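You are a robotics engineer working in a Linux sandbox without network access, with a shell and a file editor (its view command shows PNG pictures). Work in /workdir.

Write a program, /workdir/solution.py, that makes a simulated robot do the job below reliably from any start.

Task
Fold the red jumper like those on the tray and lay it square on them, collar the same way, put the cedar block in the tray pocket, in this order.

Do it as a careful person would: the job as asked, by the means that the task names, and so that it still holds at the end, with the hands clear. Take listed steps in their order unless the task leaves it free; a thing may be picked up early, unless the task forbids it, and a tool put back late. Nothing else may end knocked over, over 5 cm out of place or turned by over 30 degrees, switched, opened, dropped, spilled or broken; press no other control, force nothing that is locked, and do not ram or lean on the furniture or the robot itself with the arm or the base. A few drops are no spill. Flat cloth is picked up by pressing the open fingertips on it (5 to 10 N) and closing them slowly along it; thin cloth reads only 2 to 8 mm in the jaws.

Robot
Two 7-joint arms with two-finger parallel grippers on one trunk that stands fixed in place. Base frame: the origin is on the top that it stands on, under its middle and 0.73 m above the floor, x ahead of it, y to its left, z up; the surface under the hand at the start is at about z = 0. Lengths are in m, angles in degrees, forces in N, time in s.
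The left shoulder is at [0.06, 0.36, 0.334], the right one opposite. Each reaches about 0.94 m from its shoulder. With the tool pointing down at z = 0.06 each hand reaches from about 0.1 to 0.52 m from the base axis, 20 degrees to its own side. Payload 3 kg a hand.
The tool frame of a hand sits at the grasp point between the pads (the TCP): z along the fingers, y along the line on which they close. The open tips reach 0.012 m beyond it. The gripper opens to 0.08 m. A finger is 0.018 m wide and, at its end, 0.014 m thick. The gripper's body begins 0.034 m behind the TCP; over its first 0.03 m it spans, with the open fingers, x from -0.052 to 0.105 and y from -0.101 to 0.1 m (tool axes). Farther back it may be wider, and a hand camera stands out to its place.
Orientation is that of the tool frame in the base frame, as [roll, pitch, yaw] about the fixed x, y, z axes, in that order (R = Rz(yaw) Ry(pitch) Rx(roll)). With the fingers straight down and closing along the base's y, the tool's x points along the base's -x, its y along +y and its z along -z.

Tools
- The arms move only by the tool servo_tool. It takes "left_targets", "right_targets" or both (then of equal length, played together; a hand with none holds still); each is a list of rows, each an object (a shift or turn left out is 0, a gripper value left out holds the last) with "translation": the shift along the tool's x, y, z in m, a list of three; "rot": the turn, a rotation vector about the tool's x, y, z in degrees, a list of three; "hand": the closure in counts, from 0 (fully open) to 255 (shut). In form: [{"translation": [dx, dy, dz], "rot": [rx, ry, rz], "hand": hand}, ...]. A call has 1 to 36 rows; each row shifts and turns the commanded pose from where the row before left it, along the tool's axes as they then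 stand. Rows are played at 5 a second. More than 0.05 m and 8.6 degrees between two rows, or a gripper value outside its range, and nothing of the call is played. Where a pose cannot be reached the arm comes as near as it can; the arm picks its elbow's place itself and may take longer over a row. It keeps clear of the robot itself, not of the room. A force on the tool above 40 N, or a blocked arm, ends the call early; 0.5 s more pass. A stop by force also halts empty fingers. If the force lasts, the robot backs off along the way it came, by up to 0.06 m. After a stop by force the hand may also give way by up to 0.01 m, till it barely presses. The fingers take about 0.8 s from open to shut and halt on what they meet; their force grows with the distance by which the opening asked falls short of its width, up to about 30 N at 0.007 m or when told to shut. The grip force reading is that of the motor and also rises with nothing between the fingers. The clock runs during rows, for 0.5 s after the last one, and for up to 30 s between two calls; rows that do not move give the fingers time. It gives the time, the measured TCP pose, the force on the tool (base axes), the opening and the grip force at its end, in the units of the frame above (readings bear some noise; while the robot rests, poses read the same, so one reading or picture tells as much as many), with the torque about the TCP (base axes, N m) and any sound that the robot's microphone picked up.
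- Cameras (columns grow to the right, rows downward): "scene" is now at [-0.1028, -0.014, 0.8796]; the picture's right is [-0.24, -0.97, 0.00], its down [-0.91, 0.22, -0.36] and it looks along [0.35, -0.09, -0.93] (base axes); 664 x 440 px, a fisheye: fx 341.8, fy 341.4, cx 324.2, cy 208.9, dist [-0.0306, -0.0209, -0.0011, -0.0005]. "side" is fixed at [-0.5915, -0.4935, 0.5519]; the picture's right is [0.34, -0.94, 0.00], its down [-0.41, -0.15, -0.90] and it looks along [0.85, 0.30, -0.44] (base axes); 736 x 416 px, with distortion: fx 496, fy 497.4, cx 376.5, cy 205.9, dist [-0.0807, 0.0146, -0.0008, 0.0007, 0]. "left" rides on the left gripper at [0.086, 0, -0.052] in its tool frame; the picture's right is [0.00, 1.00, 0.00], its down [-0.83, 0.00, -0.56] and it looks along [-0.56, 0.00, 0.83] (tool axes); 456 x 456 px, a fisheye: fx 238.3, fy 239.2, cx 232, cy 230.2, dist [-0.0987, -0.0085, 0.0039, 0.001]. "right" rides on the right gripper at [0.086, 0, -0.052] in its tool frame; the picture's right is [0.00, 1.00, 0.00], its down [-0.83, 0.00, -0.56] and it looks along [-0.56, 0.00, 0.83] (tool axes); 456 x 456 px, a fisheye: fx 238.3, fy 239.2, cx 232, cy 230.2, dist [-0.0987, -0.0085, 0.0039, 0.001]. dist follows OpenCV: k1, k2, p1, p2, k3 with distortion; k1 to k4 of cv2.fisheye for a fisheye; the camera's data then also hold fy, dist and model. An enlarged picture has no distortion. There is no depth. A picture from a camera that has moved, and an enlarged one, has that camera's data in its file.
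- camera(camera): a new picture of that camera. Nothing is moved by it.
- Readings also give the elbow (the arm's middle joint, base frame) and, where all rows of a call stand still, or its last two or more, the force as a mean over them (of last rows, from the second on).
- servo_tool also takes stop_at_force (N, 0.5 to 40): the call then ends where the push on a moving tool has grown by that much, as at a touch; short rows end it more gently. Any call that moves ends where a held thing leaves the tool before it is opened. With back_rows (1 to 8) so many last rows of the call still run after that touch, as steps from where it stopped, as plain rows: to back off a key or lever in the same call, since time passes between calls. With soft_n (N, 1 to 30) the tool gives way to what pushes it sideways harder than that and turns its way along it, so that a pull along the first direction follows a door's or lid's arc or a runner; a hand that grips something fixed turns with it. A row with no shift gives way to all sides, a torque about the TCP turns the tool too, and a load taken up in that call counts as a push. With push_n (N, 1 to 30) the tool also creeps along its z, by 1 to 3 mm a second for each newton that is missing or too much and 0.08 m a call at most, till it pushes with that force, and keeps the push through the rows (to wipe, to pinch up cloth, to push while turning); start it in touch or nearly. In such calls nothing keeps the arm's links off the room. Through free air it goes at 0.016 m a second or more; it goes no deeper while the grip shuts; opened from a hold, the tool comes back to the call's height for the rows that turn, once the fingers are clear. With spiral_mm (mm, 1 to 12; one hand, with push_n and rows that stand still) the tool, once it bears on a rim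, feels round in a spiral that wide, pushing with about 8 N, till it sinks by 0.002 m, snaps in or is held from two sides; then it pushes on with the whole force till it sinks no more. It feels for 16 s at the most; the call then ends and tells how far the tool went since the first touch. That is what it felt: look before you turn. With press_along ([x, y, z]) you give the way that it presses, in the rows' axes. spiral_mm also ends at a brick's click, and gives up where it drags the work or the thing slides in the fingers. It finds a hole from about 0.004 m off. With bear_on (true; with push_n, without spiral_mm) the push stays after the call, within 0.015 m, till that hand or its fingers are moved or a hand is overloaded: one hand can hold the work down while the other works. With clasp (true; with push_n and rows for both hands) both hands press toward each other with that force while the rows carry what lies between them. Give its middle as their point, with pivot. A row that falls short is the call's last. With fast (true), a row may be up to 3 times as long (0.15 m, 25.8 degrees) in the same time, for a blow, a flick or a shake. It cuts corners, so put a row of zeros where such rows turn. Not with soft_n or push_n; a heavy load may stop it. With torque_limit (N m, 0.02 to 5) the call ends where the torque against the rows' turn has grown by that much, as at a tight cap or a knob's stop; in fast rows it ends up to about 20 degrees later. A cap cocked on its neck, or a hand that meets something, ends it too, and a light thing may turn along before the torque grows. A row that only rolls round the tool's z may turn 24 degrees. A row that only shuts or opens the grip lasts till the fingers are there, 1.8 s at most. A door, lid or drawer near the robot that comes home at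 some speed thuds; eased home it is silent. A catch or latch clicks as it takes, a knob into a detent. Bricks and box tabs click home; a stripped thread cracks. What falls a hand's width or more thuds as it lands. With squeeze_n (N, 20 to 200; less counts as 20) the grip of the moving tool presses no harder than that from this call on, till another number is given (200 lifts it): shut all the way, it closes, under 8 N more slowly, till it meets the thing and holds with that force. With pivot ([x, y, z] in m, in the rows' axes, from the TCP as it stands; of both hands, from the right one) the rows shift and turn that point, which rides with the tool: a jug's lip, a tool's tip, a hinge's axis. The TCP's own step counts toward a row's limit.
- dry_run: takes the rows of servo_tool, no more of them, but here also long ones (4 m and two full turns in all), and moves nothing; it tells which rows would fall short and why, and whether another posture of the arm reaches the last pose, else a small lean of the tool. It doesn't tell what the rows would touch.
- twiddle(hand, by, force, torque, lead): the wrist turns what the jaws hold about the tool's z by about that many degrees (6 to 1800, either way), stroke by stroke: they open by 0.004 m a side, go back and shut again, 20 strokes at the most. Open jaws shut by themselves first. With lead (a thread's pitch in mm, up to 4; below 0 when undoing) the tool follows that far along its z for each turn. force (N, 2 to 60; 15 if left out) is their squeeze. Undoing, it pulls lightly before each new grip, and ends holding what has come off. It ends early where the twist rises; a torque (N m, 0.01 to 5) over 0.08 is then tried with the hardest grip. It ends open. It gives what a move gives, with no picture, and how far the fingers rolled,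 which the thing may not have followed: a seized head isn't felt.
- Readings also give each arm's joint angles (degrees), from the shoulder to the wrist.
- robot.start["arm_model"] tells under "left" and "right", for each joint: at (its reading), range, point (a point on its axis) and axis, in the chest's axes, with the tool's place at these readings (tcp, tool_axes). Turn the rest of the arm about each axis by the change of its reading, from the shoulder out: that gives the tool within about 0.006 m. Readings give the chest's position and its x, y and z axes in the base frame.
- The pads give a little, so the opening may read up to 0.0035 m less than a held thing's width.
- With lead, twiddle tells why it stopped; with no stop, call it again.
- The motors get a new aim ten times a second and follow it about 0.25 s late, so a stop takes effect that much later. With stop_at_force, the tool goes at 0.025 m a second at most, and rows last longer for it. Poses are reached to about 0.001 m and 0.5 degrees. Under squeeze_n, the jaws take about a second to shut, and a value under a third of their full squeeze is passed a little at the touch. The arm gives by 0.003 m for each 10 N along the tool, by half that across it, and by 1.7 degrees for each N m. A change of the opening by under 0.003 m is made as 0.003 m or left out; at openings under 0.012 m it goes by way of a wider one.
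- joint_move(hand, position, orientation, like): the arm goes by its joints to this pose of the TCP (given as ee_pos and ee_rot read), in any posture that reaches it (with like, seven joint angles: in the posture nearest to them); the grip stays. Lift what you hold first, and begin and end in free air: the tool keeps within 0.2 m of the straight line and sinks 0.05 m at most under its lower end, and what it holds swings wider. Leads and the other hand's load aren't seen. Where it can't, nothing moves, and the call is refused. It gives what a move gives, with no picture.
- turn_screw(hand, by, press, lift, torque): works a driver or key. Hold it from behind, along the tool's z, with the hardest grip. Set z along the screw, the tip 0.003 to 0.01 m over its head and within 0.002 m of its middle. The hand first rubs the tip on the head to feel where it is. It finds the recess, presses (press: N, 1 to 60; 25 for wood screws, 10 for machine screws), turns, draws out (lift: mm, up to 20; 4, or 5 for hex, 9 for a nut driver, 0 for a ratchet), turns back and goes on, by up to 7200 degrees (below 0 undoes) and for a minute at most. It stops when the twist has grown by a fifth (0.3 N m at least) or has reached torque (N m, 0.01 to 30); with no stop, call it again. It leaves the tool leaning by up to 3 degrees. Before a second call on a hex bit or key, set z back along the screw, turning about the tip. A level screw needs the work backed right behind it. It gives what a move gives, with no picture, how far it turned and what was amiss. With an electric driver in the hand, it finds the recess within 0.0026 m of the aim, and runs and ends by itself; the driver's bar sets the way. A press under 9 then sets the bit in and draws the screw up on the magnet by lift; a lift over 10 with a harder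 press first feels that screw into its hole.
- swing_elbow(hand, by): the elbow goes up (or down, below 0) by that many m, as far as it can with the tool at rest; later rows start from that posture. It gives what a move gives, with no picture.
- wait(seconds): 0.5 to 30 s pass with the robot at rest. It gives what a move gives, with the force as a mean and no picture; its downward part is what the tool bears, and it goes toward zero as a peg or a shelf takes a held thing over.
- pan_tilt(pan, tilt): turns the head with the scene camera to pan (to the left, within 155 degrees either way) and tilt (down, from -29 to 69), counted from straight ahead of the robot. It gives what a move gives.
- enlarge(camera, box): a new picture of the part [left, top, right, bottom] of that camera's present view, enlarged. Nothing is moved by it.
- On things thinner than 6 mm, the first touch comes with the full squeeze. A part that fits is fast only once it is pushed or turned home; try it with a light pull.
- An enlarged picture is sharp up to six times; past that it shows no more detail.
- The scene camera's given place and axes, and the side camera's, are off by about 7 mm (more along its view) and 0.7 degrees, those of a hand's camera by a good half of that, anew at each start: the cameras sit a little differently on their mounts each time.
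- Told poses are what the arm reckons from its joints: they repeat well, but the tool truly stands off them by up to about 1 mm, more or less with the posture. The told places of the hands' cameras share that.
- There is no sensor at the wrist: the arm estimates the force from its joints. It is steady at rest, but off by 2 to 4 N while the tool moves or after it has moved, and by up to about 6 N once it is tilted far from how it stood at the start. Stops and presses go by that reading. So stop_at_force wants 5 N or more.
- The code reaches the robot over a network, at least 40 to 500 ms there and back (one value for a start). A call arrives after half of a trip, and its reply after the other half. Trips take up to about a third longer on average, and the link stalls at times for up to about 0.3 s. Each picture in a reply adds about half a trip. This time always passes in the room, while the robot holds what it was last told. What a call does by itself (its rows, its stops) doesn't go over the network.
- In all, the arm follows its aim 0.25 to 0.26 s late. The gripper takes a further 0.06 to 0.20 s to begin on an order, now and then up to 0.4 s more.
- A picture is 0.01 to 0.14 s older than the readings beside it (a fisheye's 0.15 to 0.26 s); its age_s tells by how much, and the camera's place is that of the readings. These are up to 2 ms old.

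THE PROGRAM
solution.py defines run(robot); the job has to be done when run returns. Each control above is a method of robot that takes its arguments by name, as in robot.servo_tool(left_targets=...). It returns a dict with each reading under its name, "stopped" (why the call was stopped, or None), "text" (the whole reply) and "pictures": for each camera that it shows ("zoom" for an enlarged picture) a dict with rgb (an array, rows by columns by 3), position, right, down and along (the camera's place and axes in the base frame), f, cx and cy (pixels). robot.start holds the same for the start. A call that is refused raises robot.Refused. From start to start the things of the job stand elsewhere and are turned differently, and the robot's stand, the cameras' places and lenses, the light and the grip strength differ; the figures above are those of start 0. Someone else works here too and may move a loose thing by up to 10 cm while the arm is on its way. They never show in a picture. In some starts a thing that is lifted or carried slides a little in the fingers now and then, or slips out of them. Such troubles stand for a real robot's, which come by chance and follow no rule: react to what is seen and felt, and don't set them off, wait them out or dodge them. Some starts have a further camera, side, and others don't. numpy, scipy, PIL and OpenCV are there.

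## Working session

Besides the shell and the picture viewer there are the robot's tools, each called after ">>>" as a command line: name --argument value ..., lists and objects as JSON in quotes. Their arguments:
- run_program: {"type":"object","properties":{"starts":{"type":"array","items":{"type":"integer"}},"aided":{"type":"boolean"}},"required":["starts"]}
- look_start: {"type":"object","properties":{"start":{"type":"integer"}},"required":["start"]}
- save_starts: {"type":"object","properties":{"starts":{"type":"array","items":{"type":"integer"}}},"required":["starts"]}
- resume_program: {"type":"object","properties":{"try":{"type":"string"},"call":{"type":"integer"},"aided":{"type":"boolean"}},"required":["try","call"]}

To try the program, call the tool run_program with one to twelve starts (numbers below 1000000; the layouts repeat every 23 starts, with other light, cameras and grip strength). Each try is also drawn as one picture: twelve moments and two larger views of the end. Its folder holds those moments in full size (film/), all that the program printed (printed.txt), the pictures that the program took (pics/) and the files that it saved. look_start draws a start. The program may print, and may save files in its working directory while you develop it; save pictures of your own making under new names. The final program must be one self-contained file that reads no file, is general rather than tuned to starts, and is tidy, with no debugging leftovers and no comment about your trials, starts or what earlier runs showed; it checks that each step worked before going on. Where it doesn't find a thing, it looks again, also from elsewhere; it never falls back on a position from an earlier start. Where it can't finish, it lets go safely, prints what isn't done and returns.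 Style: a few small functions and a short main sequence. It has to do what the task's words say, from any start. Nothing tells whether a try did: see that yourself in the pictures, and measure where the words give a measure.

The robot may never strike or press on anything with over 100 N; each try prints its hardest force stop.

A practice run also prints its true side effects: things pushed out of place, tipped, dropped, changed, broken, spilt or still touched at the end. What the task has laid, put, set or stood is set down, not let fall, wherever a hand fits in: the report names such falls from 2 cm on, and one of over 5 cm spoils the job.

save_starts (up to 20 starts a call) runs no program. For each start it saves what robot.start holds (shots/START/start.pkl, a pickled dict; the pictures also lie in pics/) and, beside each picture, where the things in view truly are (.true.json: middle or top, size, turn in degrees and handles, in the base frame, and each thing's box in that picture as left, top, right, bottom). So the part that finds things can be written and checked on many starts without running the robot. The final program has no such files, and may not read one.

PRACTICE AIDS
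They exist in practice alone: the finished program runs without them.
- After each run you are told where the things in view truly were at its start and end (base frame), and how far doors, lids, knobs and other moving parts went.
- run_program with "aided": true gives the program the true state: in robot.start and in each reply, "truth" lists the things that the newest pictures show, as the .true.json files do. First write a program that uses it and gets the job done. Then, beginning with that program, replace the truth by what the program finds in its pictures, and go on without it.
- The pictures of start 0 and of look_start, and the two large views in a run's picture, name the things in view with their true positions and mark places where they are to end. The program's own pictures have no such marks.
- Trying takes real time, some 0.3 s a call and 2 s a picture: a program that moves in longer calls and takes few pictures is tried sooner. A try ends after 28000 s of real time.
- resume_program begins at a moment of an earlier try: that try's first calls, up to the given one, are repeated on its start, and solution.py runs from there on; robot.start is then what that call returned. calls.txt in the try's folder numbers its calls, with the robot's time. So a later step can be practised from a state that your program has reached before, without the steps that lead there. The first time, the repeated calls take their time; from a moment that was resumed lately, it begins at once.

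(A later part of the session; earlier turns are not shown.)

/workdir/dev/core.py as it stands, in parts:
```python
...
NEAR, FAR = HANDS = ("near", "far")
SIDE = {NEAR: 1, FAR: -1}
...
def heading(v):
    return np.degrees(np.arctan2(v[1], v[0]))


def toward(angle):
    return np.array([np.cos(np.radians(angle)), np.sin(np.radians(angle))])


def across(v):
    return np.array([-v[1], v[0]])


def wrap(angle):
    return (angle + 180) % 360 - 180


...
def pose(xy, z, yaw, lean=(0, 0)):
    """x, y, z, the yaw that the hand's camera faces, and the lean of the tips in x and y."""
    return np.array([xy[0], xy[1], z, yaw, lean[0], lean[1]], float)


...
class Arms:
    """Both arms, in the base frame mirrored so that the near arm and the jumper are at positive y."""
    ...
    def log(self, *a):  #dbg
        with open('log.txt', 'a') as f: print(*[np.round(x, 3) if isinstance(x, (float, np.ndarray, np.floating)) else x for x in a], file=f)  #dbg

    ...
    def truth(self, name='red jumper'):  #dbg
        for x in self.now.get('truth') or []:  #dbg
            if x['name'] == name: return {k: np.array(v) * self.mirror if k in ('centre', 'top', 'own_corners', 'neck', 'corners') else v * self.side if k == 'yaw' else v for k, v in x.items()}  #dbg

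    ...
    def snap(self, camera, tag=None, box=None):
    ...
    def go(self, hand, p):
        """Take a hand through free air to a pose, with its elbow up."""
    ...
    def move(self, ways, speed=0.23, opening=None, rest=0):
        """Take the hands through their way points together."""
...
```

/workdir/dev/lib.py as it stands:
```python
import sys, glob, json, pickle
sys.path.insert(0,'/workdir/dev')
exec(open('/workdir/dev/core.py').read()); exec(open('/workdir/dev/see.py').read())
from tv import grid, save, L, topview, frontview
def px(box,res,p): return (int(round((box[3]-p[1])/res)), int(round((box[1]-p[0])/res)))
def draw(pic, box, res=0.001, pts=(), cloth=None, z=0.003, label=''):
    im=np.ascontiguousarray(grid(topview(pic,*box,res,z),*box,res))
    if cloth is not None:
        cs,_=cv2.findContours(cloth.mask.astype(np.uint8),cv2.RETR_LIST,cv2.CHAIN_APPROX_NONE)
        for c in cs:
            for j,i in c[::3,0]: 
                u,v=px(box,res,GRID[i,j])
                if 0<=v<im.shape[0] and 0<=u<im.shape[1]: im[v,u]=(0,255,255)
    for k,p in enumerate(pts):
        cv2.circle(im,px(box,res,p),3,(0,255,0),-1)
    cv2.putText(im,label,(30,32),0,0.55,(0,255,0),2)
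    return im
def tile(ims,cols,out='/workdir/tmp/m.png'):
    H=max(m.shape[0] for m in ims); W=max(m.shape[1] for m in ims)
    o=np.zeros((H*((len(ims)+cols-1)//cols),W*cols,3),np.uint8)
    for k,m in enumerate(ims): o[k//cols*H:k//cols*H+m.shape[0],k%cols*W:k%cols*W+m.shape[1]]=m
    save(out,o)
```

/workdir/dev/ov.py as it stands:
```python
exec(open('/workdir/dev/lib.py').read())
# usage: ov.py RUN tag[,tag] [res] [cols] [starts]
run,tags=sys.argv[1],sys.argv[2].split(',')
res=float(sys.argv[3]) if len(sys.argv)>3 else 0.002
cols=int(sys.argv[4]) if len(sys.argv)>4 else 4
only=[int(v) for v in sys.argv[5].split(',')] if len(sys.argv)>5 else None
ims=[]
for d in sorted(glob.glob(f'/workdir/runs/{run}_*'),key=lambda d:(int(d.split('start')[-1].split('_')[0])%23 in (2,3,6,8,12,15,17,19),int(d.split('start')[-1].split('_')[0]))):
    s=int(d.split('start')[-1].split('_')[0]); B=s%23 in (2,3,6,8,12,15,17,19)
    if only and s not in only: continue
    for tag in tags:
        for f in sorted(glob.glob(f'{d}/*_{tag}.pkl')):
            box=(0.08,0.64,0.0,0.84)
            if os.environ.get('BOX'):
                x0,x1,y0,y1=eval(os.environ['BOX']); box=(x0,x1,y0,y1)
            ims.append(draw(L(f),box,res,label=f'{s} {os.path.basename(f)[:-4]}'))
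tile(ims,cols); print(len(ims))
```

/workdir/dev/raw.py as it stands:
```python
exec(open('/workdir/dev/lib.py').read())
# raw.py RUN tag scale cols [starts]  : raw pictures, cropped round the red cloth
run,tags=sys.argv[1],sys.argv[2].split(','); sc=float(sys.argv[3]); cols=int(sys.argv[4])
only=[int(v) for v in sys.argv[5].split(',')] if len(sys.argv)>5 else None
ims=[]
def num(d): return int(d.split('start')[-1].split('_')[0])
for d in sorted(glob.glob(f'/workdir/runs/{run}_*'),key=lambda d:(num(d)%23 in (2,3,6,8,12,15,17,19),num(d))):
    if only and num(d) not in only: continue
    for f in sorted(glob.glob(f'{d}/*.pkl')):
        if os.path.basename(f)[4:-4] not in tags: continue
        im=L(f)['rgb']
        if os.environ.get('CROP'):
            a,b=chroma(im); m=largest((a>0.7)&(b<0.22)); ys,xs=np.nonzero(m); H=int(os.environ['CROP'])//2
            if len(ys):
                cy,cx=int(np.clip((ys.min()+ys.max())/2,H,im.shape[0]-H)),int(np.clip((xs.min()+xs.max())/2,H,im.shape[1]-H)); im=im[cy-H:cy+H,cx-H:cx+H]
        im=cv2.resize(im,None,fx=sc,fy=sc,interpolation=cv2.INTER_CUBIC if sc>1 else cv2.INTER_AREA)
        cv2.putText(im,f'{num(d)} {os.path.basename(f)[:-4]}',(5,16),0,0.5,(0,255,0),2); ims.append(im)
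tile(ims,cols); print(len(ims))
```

View /workdir/start0/pics/000_scene.png

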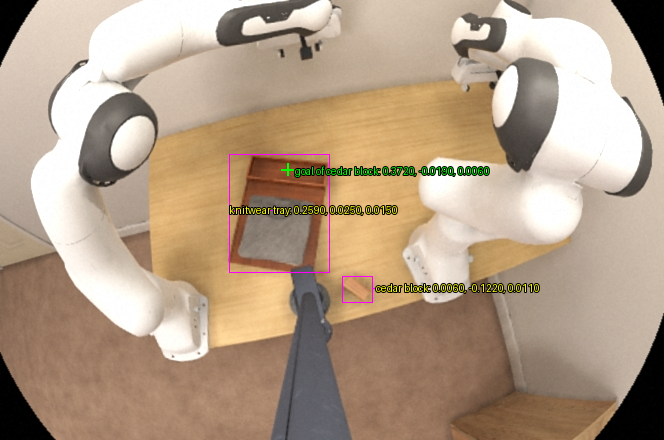

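```bash
cd /workdir; ls runs/013_start0 runs/011_start0; cat runs/013_start0/log.txt | cut -c1-220 | head -150
```

```text
runs/011_start0:
003_heap.pkl
005_tray.pkl
013_trail.pkl
018_T.pkl
023_Tlay.pkl
028_rough.pkl
034_flat.pkl
035_collar.pkl
036_end.pkl
037_end.pkl
calls.txt
film
film.png
log.txt
pics
printed.txt
solution.py

runs/013_start0:
002_scene.pkl
005_heap.pkl
011_hang.pkl
012_hangscene.pkl
014_hang.pkl
017_trail.pkl
024_T.pkl
026_Tlay.pkl
028_peel.pkl
033_one.pkl
036_peel.pkl
041_two.pkl
046_carry.pkl
049_over.pkl
051_down.pkl
055_final.pkl
056_finalside.pkl
calls.txt
film
film.png
log.txt
pics
printed.txt
solution.py
pile [ 0.203 -0.04 ] [0.934 0.358] rim 0.14
[1] pan_tilt real 1 sim 1.3  
[3] joint_move real 4 sim 5.2  
    far [ 0.33 -0.2   0.3 ] [90.  0.  0.] F [-0.6, -0.7, -2.1] w 0.08 q [-2, -48, 31, 160, 25, 66, -80]
[4] joint_move real 2 sim 7.0  
    near [0.313 0.6   0.372] [  0. -20.   0.] F [-0.6, -0.7, 0.3] w 0.08 q [-70, -31, 28, 138, 0, 84, -47]
    T [[0.121, 0.622, 0.003], [0.22, 0.787, 0.003], [0.138, 0.76, 0.035], [0.118, 0.665, 0.001]] [0.207, 0.698, 0.004] 0.19 0.07
edges 0.622 0.878
[6] joint_move real 2 sim 9.4  
    near [0.2   0.785 0.117] [15.  0.  0.] F [0.8, -0.7, 0.1] w 0.08 q [-81, 7, 9, 148, -3, 25, -54]
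[7] servo_tool real 7 sim 10.8  
    near [0.201 0.784 0.017] [15.  0.  0.] F [-0.3, -1.2, -0.7] w 0.05 q [-74, 25, 2, 144, -4, 11, -54]
[8] servo_tool real 88 sim 17.5  
    near [0.201 0.785 0.014] [15.  0.  0.] F [-1.4, -1.4, 5.8] w 0.0065 q [-74, 25, 2, 144, -4, 11, -54]
[9] servo_tool real 100 sim 24.1  
    near [0.438 0.188 0.765] [90. 10. -4.] F [-0.4, -1.2, -1.8] w 0.0065 q [-71, -28, 51, 60, 36, 124, 92]
    T [[0.415, 0.206, 0.02], [0.431, 0.205, 0.762], [0.488, 0.205, 0.512], [0.426, 0.133, 0.228]] [0.484, 0.182, 0.357] 0.08 0.774
[10] joint_move real 29 sim 26.9  
    far [ 0.41 -0.12  0.36] [85.  0. 50.] F [0.3, 0.9, -1.1] w 0.08 q [65, -41, -41, 156, 32, 36, -82]
neck heading -24.093 yaw 104.093
[13] servo_tool real 18 sim 28.9  
    near [0.44  0.19  0.771] [104.  10.  -4.] F [-0.2, -0.8, -3.0] w 0.0065 q [-75, -28, 53, 58, 37, 125, 106]
    T [[0.404, 0.24, 0.026], [0.429, 0.205, 0.767], [0.494, 0.208, 0.518], [0.439, 0.131, 0.234]] [0.495, 0.174, 0.363] 0.09 0.779
[15] servo_tool real 52 sim 32.5  
    near [0.44  0.621 0.42 ] [104.   0.   0.] F [-1.1, 0.0, -0.7] w 0.0065 q [-81, -24, 40, 124, 16, 75, 56]
    T [[0.427, 0.25, 0.001], [0.428, 0.635, 0.42], [0.478, 0.617, 0.163], [0.452, 0.38, 0.001]] [0.475, 0.541, 0.02] 0.25 0.43
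[16] joint_move real 31 sim 35.3  
    far [0.42  0.231 0.241] [90. -0. -5.] F [0.4, 0.3, -1.1] w 0.08 q [59, 33, 0, 84, -3, 67, -29]
cuff [0.419 0.227] [-0.273  0.962]
[18] joint_move real 13 sim 36.8  
    far [0.419 0.227 0.117] [106.   0.   0.] F [-0.4, 0.5, -1.6] w 0.08 q [57, 39, 2, 94, -1, 47, -47]
[19] servo_tool real 22 sim 38.1  
    far [0.42  0.226 0.017] [106.   0.   0.] F [-1.2, 0.3, 0.7] w 0.05 q [57, 50, 2, 91, -2, 39, -46]
[20] servo_tool real 14 sim 39.4 stopped in row 4 (left hand): the force on the tool passed its limit at 40 N (the readings are from after the  
    far [0.419 0.226 0.013] [106.   0.   0.] F [0.7, -0.8, -0.8] w 0.025 q [57, 51, 2, 91, -3, 38, -46]
[21] servo_tool real 62 sim 45.0  
    far [0.419 0.226 0.013] [106.   0.   0.] F [1.1, -0.7, -1.8] w 0.006 q [57, 51, 2, 91, -3, 38, -46]
[22] servo_tool real 61 sim 48.1  
    near [0.42  0.655 0.42 ] [104.   0.   0.] F [-0.7, -1.0, -1.5] w 0.0065 q [-84, -22, 38, 124, 14, 75, 53]
    far [0.42  0.005 0.42 ] [90.  0. 25.] F [1.3, 0.8, -0.4] w 0.006 q [40, -17, 0, 130, 24, 53, -62]
[23] servo_tool real 27 sim 50.3  
    near [0.22  0.655 0.4  ] [104.   0.   0.] F [-0.5, -0.7, -1.3] w 0.0065 q [-84, -43, 18, 146, 12, 77, 30]
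    far [0.22  0.006 0.4  ] [90.  0. 20.] F [0.5, 0.3, -1.2] w 0.006 q [46, -41, 15, 150, 24, 54, -42]
    T [[0.227, 0.027, 0.392], [0.208, 0.668, 0.399], [0.235, 0.473, 0.198], [0.241, 0.15, 0.236]] [0.235, 0.306, 0.163] 0.2 0.418
[25] servo_tool real 73 sim 54.2  
    near [0.476 0.644 0.036] [104.   0.   0.] F [-0.1, -1.1, -0.4] w 0.0065 q [-66, 30, 27, 133, -35, 23, 95]
    far [0.475 0.016 0.11 ] [90.  0. 20.] F [-0.3, 0.7, -0.3] w 0.006 q [41, 21, 2, 130, 44, 20, -88]
    T [[0.482, 0.038, 0.103], [0.464, 0.659, 0.035], [0.341, 0.467, 0.001], [0.373, 0.155, 0.004]] [0.318, 0.311, 0.002] 0.56 0.128
yc xf 0.311 0.467
[27] servo_tool real 84 sim 59.1  
    far [0.503 0.425 0.103] [90. 19. 49.] F [0.4, 1.4, -0.3] w 0.0057 q [59, 77, 8, 48, 26, 4, -58]
    T [[0.511, 0.444, 0.108], [0.464, 0.659, 0.035], [0.341, 0.467, 0.001], [0.429, 0.315, 0.031]] [0.315, 0.313, 0.001] 0.45 0.126
[29] servo_tool real 48 sim 62.2  
    far [0.332 0.359 0.047] [90.  0. 15.] F [1.1, 0.0, -1.0] w 0.0055 q [76, 56, -9, 80, 23, 33, -36]
    T [[0.342, 0.377, 0.04], [0.464, 0.659, 0.035], [0.341, 0.467, 0.001], [0.426, 0.318, 0.028]] [0.315, 0.313, 0.001] 0.4 0.07
[30] servo_tool real 18 sim 63.3  
    far [0.332 0.358 0.047] [90.  0. 15.] F [1.1, 0.0, -0.8] w 0.0295 q [76, 56, -9, 80, 23, 33, -36]
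[31] servo_tool real 23 sim 65.4  
    far [0.331 0.357 0.147] [90.  0. 15.] F [0.8, 0.5, -1.7] w 0.0295 q [58, 45, 13, 84, -6, 38, -20]
[32] joint_move real 24 sim 67.3  
    far [0.377 0.287 0.284] [ 90.  -0. -10.] F [-0.1, 1.1, -2.1] w 0.0295 q [67, 42, -3, 62, -2, 85, -25]
[34] joint_move real 38 sim 71.1  
    far [ 0.35 -0.25  0.22] [ 90. -13.  40.] F [1.0, 0.0, 0.1] w 0.0295 q [23, -26, -22, 164, 38, 58, -113]
[35] servo_tool real 64 sim 76.7  
    near [0.506 0.188 0.108] [104.   0.   0.] F [-0.5, -1.1, -0.9] w 0.0065 q [-93, -28, 119, 139, 46, 36, 93]
    T [[0.358, 0.301, 0.012], [0.495, 0.202, 0.108], [0.368, 0.34, 0.056], [0.426, 0.3, 0.022]] [0.315, 0.313, 0.001] 0.28 0.118
[37] servo_tool real 49 sim 79.6  
    near [0.333 0.26  0.046] [104. -11.   4.] F [0.0, -2.0, -0.8] w 0.0065 q [-84, -20, 118, 163, 49, 27, 90]
    T [[0.357, 0.302, 0.011], [0.322, 0.273, 0.05], [0.367, 0.345, 0.055], [0.424, 0.301, 0.022]] [0.315, 0.313, 0.001] 0.25 0.067
[38] servo_tool real 69 sim 85.1  
    near [0.334 0.26  0.046] [104. -11.   4.] F [-0.4, -2.4, -1.0] w 0.0305 q [-84, -20, 118, 163, 49, 27, 90]
[39] servo_tool real 19 sim 86.6  
    near [0.334 0.26  0.148] [104. -13.   5.] F [-0.4, -1.4, -0.2] w 0.0305 q [-38, -33, 67, 164, 39, 53, 96]
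[40] joint_move real 6 sim 89.5  
    near [0.46  0.311 0.322] [  0. -20.  -0.] F [-1.5, -0.8, -0.7] w 0.0305 q [6, -12, 0, 131, 2, 81, 5]
    T [[0.358, 0.301, 0.011], [0.312, 0.254, 0.026], [0.367, 0.344, 0.055], [0.425, 0.301, 0.021]] [0.315, 0.313, 0.001] 0.26 0.069
package 0.242 0.438 0.215 0.186
[42] joint_move real 3 sim 91.7  
    near [0.345 0.233 0.127] [ 0. -9.  2.] F [-0.3, -0.6, -0.2] w 0.0305 q [-16, -14, 45, 166, 21, 35, 9]
[43] servo_tool real 9 sim 93.1  
    near [0.346 0.233 0.027] [ 0. -4.  0.] F [-0.8, -0.6, 0.5] w 0.0705 q [-6, 15, 19, 164, -37, 7, 49]
[44] servo_tool real 64 sim 98.3  
    near [0.345 0.233 0.019] [ 0. -4.  0.] F [-0.1, -1.2, 6.2] w 0.006 q [-2, 17, 14, 164, -40, 5, 52]
[45] servo_tool real 60 sim 102.0  
    near [0.385 0.313 0.318] [0. 0. 0.] F [-1.5, 0.2, -2.1] w 0.006 q [-20, -44, 26, 156, 20, 66, -9]
    T [[0.381, 0.364, 0.143], [0.346, 0.312, 0.306], [0.412, 0.387, 0.129], [0.427, 0.289, 0.212]] [0.349, 0.307, 0.154] 0.11 0.336
[47] joint_move real 26 sim 104.0  
    far [ 0.4   -0.501  0.3  ] [90.  0. 40.] F [0.7, 0.4, -1.6] w 0.0295 q [-11, -16, -26, 141, 26, 80, -135]
[48] servo_tool real 82 sim 109.6  
    near [0.168 0.053 0.301] [-159.    0.   -0.] F [-1.8, -0.5, -2.1] w 0.0055 q [41, -44, 29, 159, 22, 63, -106]
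    T [[0.189, 0.019, 0.116], [0.207, 0.07, 0.29], [0.169, -0.015, 0.102], [0.118, 0.058, 0.196]] [0.196, 0.082, 0.134] 0.11 0.32
[50] servo_tool real 60 sim 113.7  
    near [ 0.233 -0.119  0.092] [-159.  -14.   37.] F [-1.7, -2.0, 0.6] w 0.0053 q [40, 43, 34, 100, -19, 85, -75]
    T [[0.19, -0.012, 0.071], [0.271, -0.1, 0.081], [0.161, -0.034, 0.058], [0.163, -0.053, 0.113]] [0.24, 0.038, 0.093] 0.22 0.142
[52] servo_tool real 13 sim 114.9  
    near [ 0.233 -0.119  0.092] [-159.  -14.   37.] F [-1.9, -2.2, 1.0] w 0.0495 q [40, 43, 34, 100, -19, 85, -75]
[53] servo_tool real 11 sim 117.0  
    near [ 0.252 -0.166  0.207] [-159.   -7.   19.] F [-1.6, -0.7, 0.1] w 0.0495 q [34, 27, 40, 105, -16, 75, -78]
[54] joint_move real 4 sim 119.3  
    near [ 0.203 -0.073  0.321] [-90.  -0.  20.] F [-0.8, -1.5, -0.2] w 0.0495 q [59, -4, 14, 122, -5, 81, -15]
    T [[0.189, -0.01, 0.072], [0.271, -0.134, 0.015], [0.161, -0.034, 0.058], [0.161, -0.048, 0.114]] [0.239, 0.042, 0.092] 0.24 0.141
```

```bash
cd /workdir; BOX="(0.1,0.66,0.0,0.76)" python3 dev/ov.py 013 Tlay,two 0.002 4 0,24,50,74,7,33
```

```text
10
```

View /workdir/tmp/m.png

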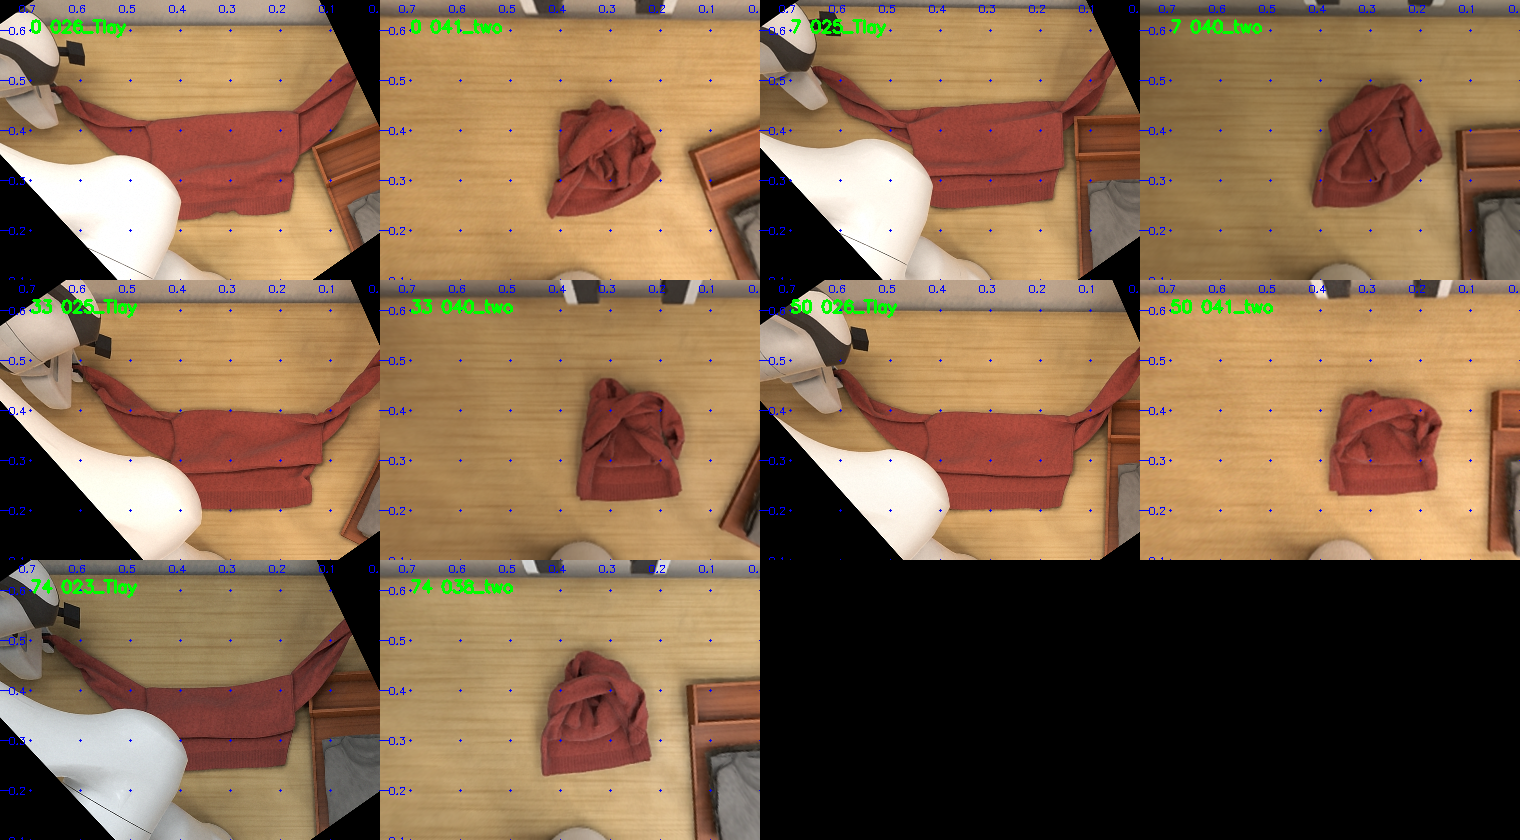

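```bash
cd /workdir; python3 dev/raw.py 011 tray,collar 1.0 4 0,2,5,8; cp tmp/m.png tmp/m1.png; python3 dev/ov.py 011 Tlay,flat 0.002 4 0,2,5,8,24,26; cat runs/011_start0/printed.txt | head -40
```

```text
8
12
```

View /workdir/tmp/m1.png

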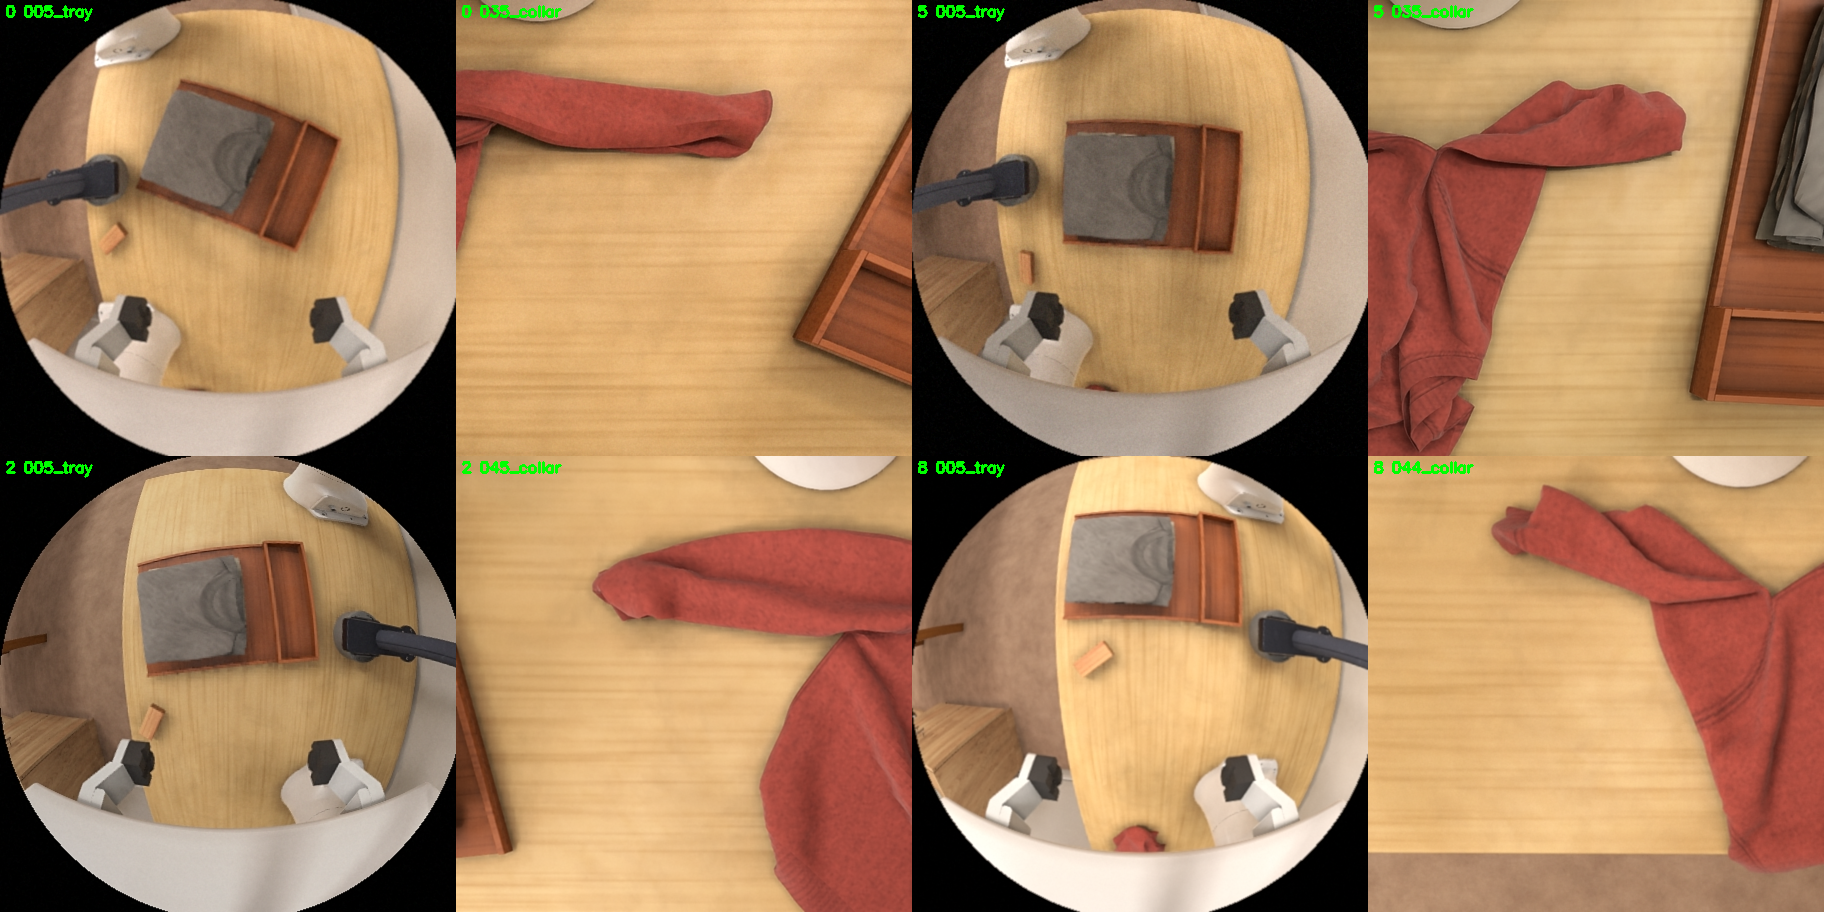

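View /workdir/tmp/m.png

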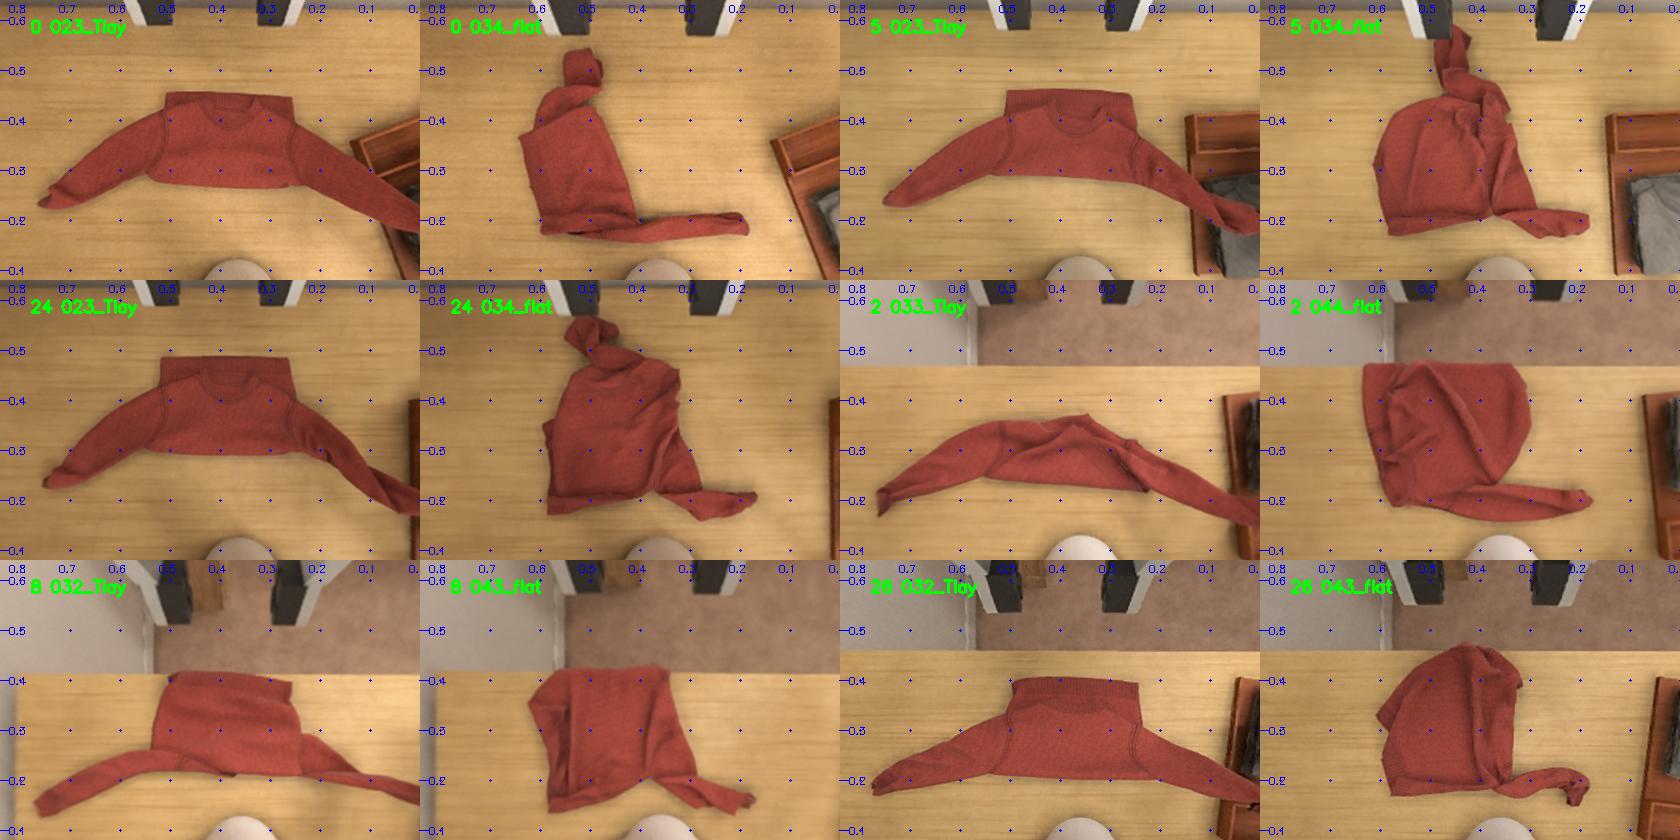

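```bash
cd /workdir; ls shots | tr '\n' ' '; ls shots/0 shots/0/pics; python3 - <<'E'
import json,glob,numpy as np
for s in range(23):
    T={}
    for f in glob.glob(f'shots/{s}/pics/*.true.json'):
        d=json.load(open(f)); d=d if isinstance(d,list) else d.get('things',d)
        for t in d: T[t['name']]=t
    side=1 if s in (2,3,6,8,12,15,17,19) else -1
    t=T['tray pocket']; top=np.array(t['top'][:2])*[1,side]; yaw=np.radians(t['yaw']*side)
    way=np.array([-np.sin(yaw),np.cos(yaw)]); way*=np.sign(way[0]*(0.26-top[0])); ac=np.array([-way[1],way[0]]); ac*=np.sign(ac[1])
    c=top+0.121*way
    cs=[c+a*0.16*way+0.115*ac for a in (-1,1)]
    pile=top+0.179*way
    j=T.get('red jumper',{})
    print(s,'B' if side>0 else 'A','pile',pile.round(3),'collar',round(np.degrees(np.arctan2(-way[1],-way[0]))),'near corners',np.round(cs,2).tolist(),'blk',(np.array(T['cedar block']['centre'][:2])*[1,side]).round(2), 'cuff', (np.array(j['own_corners'][1][:2])*[1,side]).round(2) if j else '', 'c',(np.array(j['centre'][:2])*[1,side]).round(2) if j and 'centre' in j else '')
E
cat dev/kin.py | head -60; grep -n "def pinch" -A28 dev/e7.py
```

```text
0 1 10 11 12 13 14 15 16 17 18 19 2 20 21 22 23 24 25 26 27 28 29 3 30 31 32 33 34 35 36 37 38 39 4 5 6 7 8 9 shots/0:
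pics
start.pkl

shots/0/pics:
000_left.json
000_left.png
000_left.true.json
000_right.json
000_right.png
000_right.true.json
000_scene.json
000_scene.png
000_scene.true.json
000_side.json
000_side.png
000_side.true.json
0 A pile [ 0.205 -0.045] collar 21 near corners [[0.37, 0.14], [0.07, 0.03]] blk [0.01 0.12] cuff [0.22 0.79] c [0.14 0.69]
1 A pile [ 0.19  -0.094] collar 0 near corners [[0.41, 0.02], [0.09, 0.02]] blk [0.01 0.16] cuff [0.28 0.75] c [0.16 0.69]
2 B pile [ 0.319 -0.04 ] collar -174 near corners [[0.09, 0.05], [0.41, 0.08]] blk [0.41 0.18] cuff [0.18 0.78] c [0.27 0.69]
3 B pile [ 0.298 -0.054] collar 173 near corners [[0.1, 0.09], [0.41, 0.05]] blk [0.37 0.13] cuff [0.21 0.77] c [0.29 0.67]
4 A pile [ 0.212 -0.057] collar -1 near corners [[0.43, 0.05], [0.11, 0.06]] blk [0.   0.12] cuff [0.3  0.68] c [0.2  0.61]
5 A pile [0.204 0.021] collar 3 near corners [[0.42, 0.15], [0.1, 0.13]] blk [0.   0.18] cuff [0.22 0.74] c [0.13 0.66]
6 B pile [ 0.33  -0.045] collar 176 near corners [[0.12, 0.08], [0.44, 0.06]] blk [0.4  0.18] cuff [0.2  0.78] c [0.28 0.68]
7 A pile [0.189 0.008] collar 2 near corners [[0.4, 0.13], [0.08, 0.12]] blk [-0.    0.14] cuff [0.21 0.77] c [0.14 0.67]
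8 B pile [ 0.291 -0.131] collar 178 near corners [[0.08, -0.01], [0.4, -0.02]] blk [0.34 0.06] cuff [0.17 0.67] c [0.26 0.58]
9 A pile [ 0.171 -0.009] collar 1 near corners [[0.39, 0.11], [0.07, 0.1]] blk [0.03 0.15] cuff [0.24 0.76] c [0.18 0.65]
10 A pile [ 0.204 -0.068] collar -26 near corners [[0.45, -0.06], [0.16, 0.08]] blk [0.03 0.14] cuff [0.23 0.64] c [0.11 0.6 ]
11 A pile [ 0.21  -0.106] collar 20 near corners [[0.38, 0.08], [0.07, -0.03]] blk [0.02 0.13] cuff [0.21 0.72] c [0.15 0.61]
12 B pile [ 0.312 -0.081] collar 175 near corners [[0.11, 0.05], [0.42, 0.03]] blk [0.37 0.16] cuff [0.11 0.62] c [0.23 0.58]
13 A pile [0.206 0.041] collar -7 near corners [[0.44, 0.13], [0.12, 0.17]] blk [0.01 0.11] cuff [0.15 0.7 ] c [0.06 0.62]
14 A pile [0.221 0.061] collar -12 near corners [[0.46, 0.13], [0.15, 0.19]] blk [0.03 0.17] cuff [0.25 0.66] c [0.15 0.59]
15 B pile [ 0.315 -0.057] collar -170 near corners [[0.08, 0.02], [0.4, 0.07]] blk [0.37 0.13] cuff [0.17 0.73] c [0.23 0.62]
16 A pile [0.213 0.083] collar -12 near corners [[0.45, 0.15], [0.14, 0.22]] blk [-0.    0.18] cuff [0.12 0.75] c [0.06 0.64]
17 B pile [ 0.336 -0.042] collar 178 near corners [[0.12, 0.08], [0.44, 0.07]] blk [0.38 0.13] cuff [0.18 0.67] c [0.27 0.59]
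18 A pile [ 0.201 -0.09 ] collar -21 near corners [[0.45, -0.06], [0.15, 0.05]] blk [0.01 0.19] cuff [0.2  0.74] c [0.1  0.66]
19 B pile [ 0.29  -0.045] collar 177 near corners [[0.08, 0.08], [0.4, 0.06]] blk [0.38 0.15] cuff [0.11 0.65] c [0.22 0.58]
20 A pile [ 0.194 -0.104] collar 15 near corners [[0.37, 0.06], [0.07, -0.02]] blk [0.02 0.16] cuff [0.27 0.66] c [0.18 0.58]
21 A pile [0.203 0.007] collar -13 near corners [[0.44, 0.07], [0.13, 0.14]] blk [-0.    0.19] cuff [0.18 0.67] c [0.08 0.59]
22 A pile [ 0.201 -0.034] collar 3 near corners [[0.41, 0.09], [0.09, 0.08]] blk [0.03 0.14] cuff [0.19 0.77] c [0.14 0.65]
import numpy as np
from scipy.spatial.transform import Rotation as Rot
import pickle
M = pickle.load(open('/workdir/shots/0/start.pkl','rb'))['arm_model']
CH = np.array([0,0,0.334])
def rod(a, t):
    K = np.array([[0,-a[2],a[1]],[a[2],0,-a[0]],[-a[1],a[0],0]])
    return np.eye(3)+np.sin(t)*K+(1-np.cos(t))*K@K
def fk(h, q):
    m = M[h]; R = np.eye(3); t = np.zeros(3); pts=[]; axes=[]
    for i in range(7):
        a = np.array(m['axis'][i]); a=a/np.linalg.norm(a); p = np.array(m['point'][i])
        pts.append(R@p+t+CH); axes.append(R@a)
        Ri = rod(a, np.radians(q[i]-m['at'][i]))
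        t = t + R@(p-Ri@p); R = R@Ri
    return R@np.array(m['tcp'])+t+CH, R@np.array(m['tool_axes']).T, np.array(pts), np.array(axes)
def ik(h, p, R, q0, it=100):
    q = np.array(q0,float); lo,hi = np.array(M[h]['range']).T
    for _ in range(it):
        x,Rx,pts,axes = fk(h,q)
        e = np.r_[p-x, 0.3*Rot.from_matrix(R@Rx.T).as_rotvec()]
        if np.linalg.norm(e)<3e-4: break
        J = np.vstack([np.cross(axes,x-pts).T, 0.3*axes.T])
        free = np.ones(7)
        for _ in range(3):
            Jf = J*free
            dq = np.degrees(Jf.T@np.linalg.solve(Jf@Jf.T+1e-4*np.eye(6), e))
            hit = ((q>=hi-1e-6)&(dq>0))|((q<=lo+1e-6)&(dq<0))
            if not hit.any(): break
            free[hit]=0
        q = np.clip(q+dq*min(1,10/np.abs(dq).max()),lo,hi)
    return q, np.linalg.norm(e)
6:def pinch(b, spots, width=0.04):
7-    for h, p in spots.items():
8-        b.go(h, p + 0.1 * UP)
9-    if DRY:
10-        b.move({h: [p + UP * (0.07 if p[1] > 0.45 else 0.01)] for h, p in spots.items()}, opening=width)
11-        return b.fingers(list(spots), [0])
12-    for attempt in range(2):
13-        b.move({h: [p] for h, p in spots.items()}, opening=width)
14-        if b.k % 2 == 0:
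15-            rows = [{"translation": [0, 0, 0]}] * 3 + [{"translation": [0.0003 * (-1) ** i, 0, 0], "hand": counts(w)} for i, w in enumerate(np.linspace(width, 0, 7)[1:])]
16-        else:
17-            rows = [{"translation": [0, 0, 0]}] * 3 + [{"hand": counts(width / 2)}, {"hand": 255}]
18-        r = b.play({h: rows for h in spots}, push_n=6)
19-        spots = {h: p for h, p in spots.items() if r['stopped'] or not 0.001 < b.width(h) < 0.016}
20-        if not spots:
21-            return
22-        b.log('MISSED', list(spots))
23-        b.move({h: [p + 0.03 * UP] for h, p in spots.items()}, opening=width)
24-    raise Trouble('missed')
25-
26-
27-def let_go(b, hands, width=0.035):
28-    b.fingers(hands, [width])
29-    b.move({h: [b.aim[h] + 0.1 * UP] for h in hands})
30-
31-
32-def look(b, xy, tag, height=0.45, clear=True):
33-    if clear:
34-        b.go(FAR, pose((0.35, -0.08), 0.25, 90))
```

```bash
cd /workdir; cat shots/0/pics/000_scene.true.json | head -c 2500; echo; cat shots/0/pics/000_right.true.json | head -c 2500; echo; cat runs/013_start0/calls.txt | head -30; ls runs/013_start0/pics | head; grep -h "T \[\[" runs/011_start0/log.txt | tail -12
```

```text
{"time_s": 0.0, "things": [{"name": "red jumper", "centre": [0.144, -0.689, 0.023], "corners": [[0.039, -0.736, 0.008], [0.164, -0.81, 0.016], [0.204, -0.628, 0.009], [0.145, -0.583, 0.017]], "top_z": 0.07, "own_corners": [[0.121, -0.622, 0.003], [0.22, -0.787, 0.003], [0.138, -0.76, 0.035], [0.118, -0.665, 0.001]], "lies_open": 0.19, "neck": [0.207, -0.698, 0.004]}, {"name": "cedar block", "centre": [0.006, -0.122, 0.011], "size": [0.07, 0.032, 0.022], "yaw": 39.0, "tilt": 0, "foot_top_z": [0.0, 0.022], "box": [342, 276, 372, 302]}, {"name": "tray pocket", "top": [0.372, -0.019, 0.006], "size":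 [0.218, 0.065], "yaw": -111.0}, {"name": "knitwear tray", "centre": [0.259, 0.025, 0.015], "size": [0.23, 0.32, 0.03], "yaw": -111.0, "tilt": 0, "foot_top_z": [0.0, 0.03], "box": [229, 154, 329, 272]}]}
{"time_s": 0.0, "things": [{"name": "red jumper", "centre": [0.144, -0.689, 0.023], "corners": [[0.039, -0.736, 0.008], [0.164, -0.81, 0.016], [0.204, -0.628, 0.009], [0.145, -0.583, 0.017]], "top_z": 0.07, "own_corners": [[0.121, -0.622, 0.003], [0.22, -0.787, 0.003], [0.138, -0.76, 0.035], [0.118, -0.665, 0.001]], "lies_open": 0.19, "neck": [0.207, -0.698, 0.004], "box": [45, -5, 211, 98]}, {"name": "cedar block", "centre": [0.006, -0.122, 0.011], "size": [0.07, 0.032, 0.022], "yaw": 39.0, "tilt": 0, "foot_top_z": [0.0, 0.022]}, {"name": "tray pocket", "top": [0.372, -0.019, 0.006], "size": [0.218, 0.065], "yaw": -111.0}, {"name": "knitwear tray", "centre": [0.259, 0.025, 0.015], "size": [0.23, 0.32, 0.03], "yaw": -111.0, "tilt": 0, "foot_top_z": [0.0, 0.03], "box": [406, 91, 467, 216]}]}
1 1.3 s pan_tilt
2 1.4 s camera
3 5.2 s joint_move
4 7.0 s joint_move
5 7.0 s camera
6 9.4 s joint_move
7 10.8 s servo_tool
8 17.5 s servo_tool
9 24.1 s servo_tool
10 26.9 s joint_move
11 26.9 s camera
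12 27.0 s enlarge
13 28.9 s servo_tool
14 28.9 s camera
15 32.5 s servo_tool
16 35.3 s joint_move
17 35.4 s camera
18 36.8 s joint_move
19 38.1 s servo_tool
20 39.4 s servo_tool
21 45.0 s servo_tool
22 48.1 s servo_tool
23 50.3 s servo_tool
24 50.4 s camera
25 54.2 s servo_tool
26 54.3 s enlarge
27 59.1 s servo_tool
28 59.2 s enlarge
29 62.2 s servo_tool
30 63.3 s servo_tool
000_left.json
000_left.png
000_right.json
000_right.png
000_scene.json
000_scene.png
000_side.json
000_side.png
002_scene.json
002_scene.png
    T [[0.121, 0.622, 0.003], [0.22, 0.787, 0.003], [0.138, 0.76, 0.035], [0.118, 0.665, 0.001]] [0.207, 0.698, 0.004] 0.19 0.07
    T [[0.424, 0.212, 0.028], [0.45, 0.206, 0.763], [0.504, 0.21, 0.519], [0.451, 0.136, 0.234]] [0.502, 0.196, 0.363] 0.09 0.779
    T [[0.398, 0.247, 0.004], [0.453, 0.636, 0.416], [0.494, 0.617, 0.165], [0.468, 0.39, 0.004]] [0.507, 0.548, 0.024] 0.26 0.43
    T [[0.519, 0.096, 0.389], [0.513, 0.745, 0.395], [0.539, 0.546, 0.199], [0.535, 0.226, 0.235]] [0.538, 0.381, 0.163] 0.23 0.41
    T [[0.249, 0.119, 0.121], [0.238, 0.743, 0.003], [0.413, 0.542, 0.004], [0.383, 0.217, 0.01]] [0.446, 0.376, 0.007] 0.59 0.143
    T [[0.519, 0.233, 0.648], [0.468, 0.464, 0.037], [0.488, 0.588, 0.306], [0.533, 0.443, 0.577]] [0.507, 0.574, 0.472] 0.14 0.663
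    T [[0.19, 0.218, 0.004], [0.49, 0.472, 0.004], [0.403, 0.607, 0.002], [0.198, 0.435, 0.027]] [0.235, 0.583, 0.002] 0.46 0.036
```

```bash
cd /workdir; cat > dev/k1.py <<'E'


def setup(robot):
    start = int(os.getcwd().split('start')[-1].split('_')[0])
    b = Arms(robot, 1 if start % 23 in (2, 3, 6, 8, 12, 15, 17, 19) else -1)
    b.start, b.k = start, start // 23
    t = b.truth('tray pocket')
    way = toward(t['yaw'] + 90); way *= np.sign(way[0] * (0.26 - t['top'][0]))
    b.collar = -way
    b.pile = t['top'][:2] + 0.179 * way + 0.0055 * b.side * across(way)
    b.log('pile', b.pile, b.collar)
    return b


def attempt(b, name, ways):
    b.log('==', name, *[w[-1] for w in ways.values()])
    try:
        b.move(ways)
    except Trouble as e:
        b.log('   TROUBLE', b.now['text'][:0], str(e)[:200])
    b.log('     elbows', *[np.array(b.now[b.name[h] + '_elbow']) * b.mirror for h in HANDS])


def run(robot):
    b = setup(robot)
    cx = np.sign(b.collar[0])
    x, yc = (0.40, 0.28) if cx > 0 else (0.38, 0.27)
    b.go(FAR, pose((x, yc - 0.15), 0.2, 90)); b.go(NEAR, pose((x, yc + 0.15), 0.2, -90))
    b.eased = lambda hand, p, *a, **k: p
    def both(xy, z, half, side=(0, 1), lean=(0, 0), inward=0):
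        side = np.array(side, float)
        return {h: [pose(np.array(xy) + SIDE[h] * half * side, z, wrap(heading(-SIDE[h] * side)), np.array(lean) - SIDE[h] * inward * side)] for h in HANDS}
    attempt(b, 'pick .09', both((x, yc), 0.06, 0.09))
    attempt(b, 'pick .075', both((x, yc), 0.06, 0.075))
    attempt(b, 'pick .075 tilt', both((x, yc), 0.06, 0.075, lean=(10 * cx, 0), inward=10))
    attempt(b, 'pick .06 tilt', both((x, yc), 0.06, 0.06, lean=(10 * cx, 0), inward=10))
    attempt(b, 'pick .05 tilt', both((x, yc), 0.06, 0.05, lean=(10 * cx, 0), inward=15))
    attempt(b, 'up', both((x + 0.1 * cx, yc), 0.3, 0.08, inward=10))
    side = across(b.collar) * cx
    end = [40, 0, 20][b.k % 3] if cx < 0 else [40, 20, 0][b.k % 3]
    first = 45 if cx > 0 else 0
    attempt(b, 'over', both(b.pile + (0.1 if cx > 0 else 0.09, 0), 0.3, 0.08, side, -first / 2 * b.collar, 10))
    attempt(b, 'touch', both(b.pile - 0.09 * b.collar, 0.25, 0.08, side, -first * b.collar, 10))
    b.snap('side', 'touch')
    attempt(b, 'half', both(b.pile + 0.01 * b.collar, 0.19, 0.08, side, -(first + end) / 2 * b.collar, 10))
    attempt(b, 'end', both(b.pile + 0.085 * b.collar, 0.095, 0.08, side, -end * b.collar, 10))
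    b.snap('side', 'end')
    attempt(b, 'off', both(b.pile + 0.125 * b.collar, 0.11, 0.08, side, -end * b.collar, 10))
E
cat dev/core.py dev/see.py dev/k1.py > solution.py
```

```text
(no output)
```

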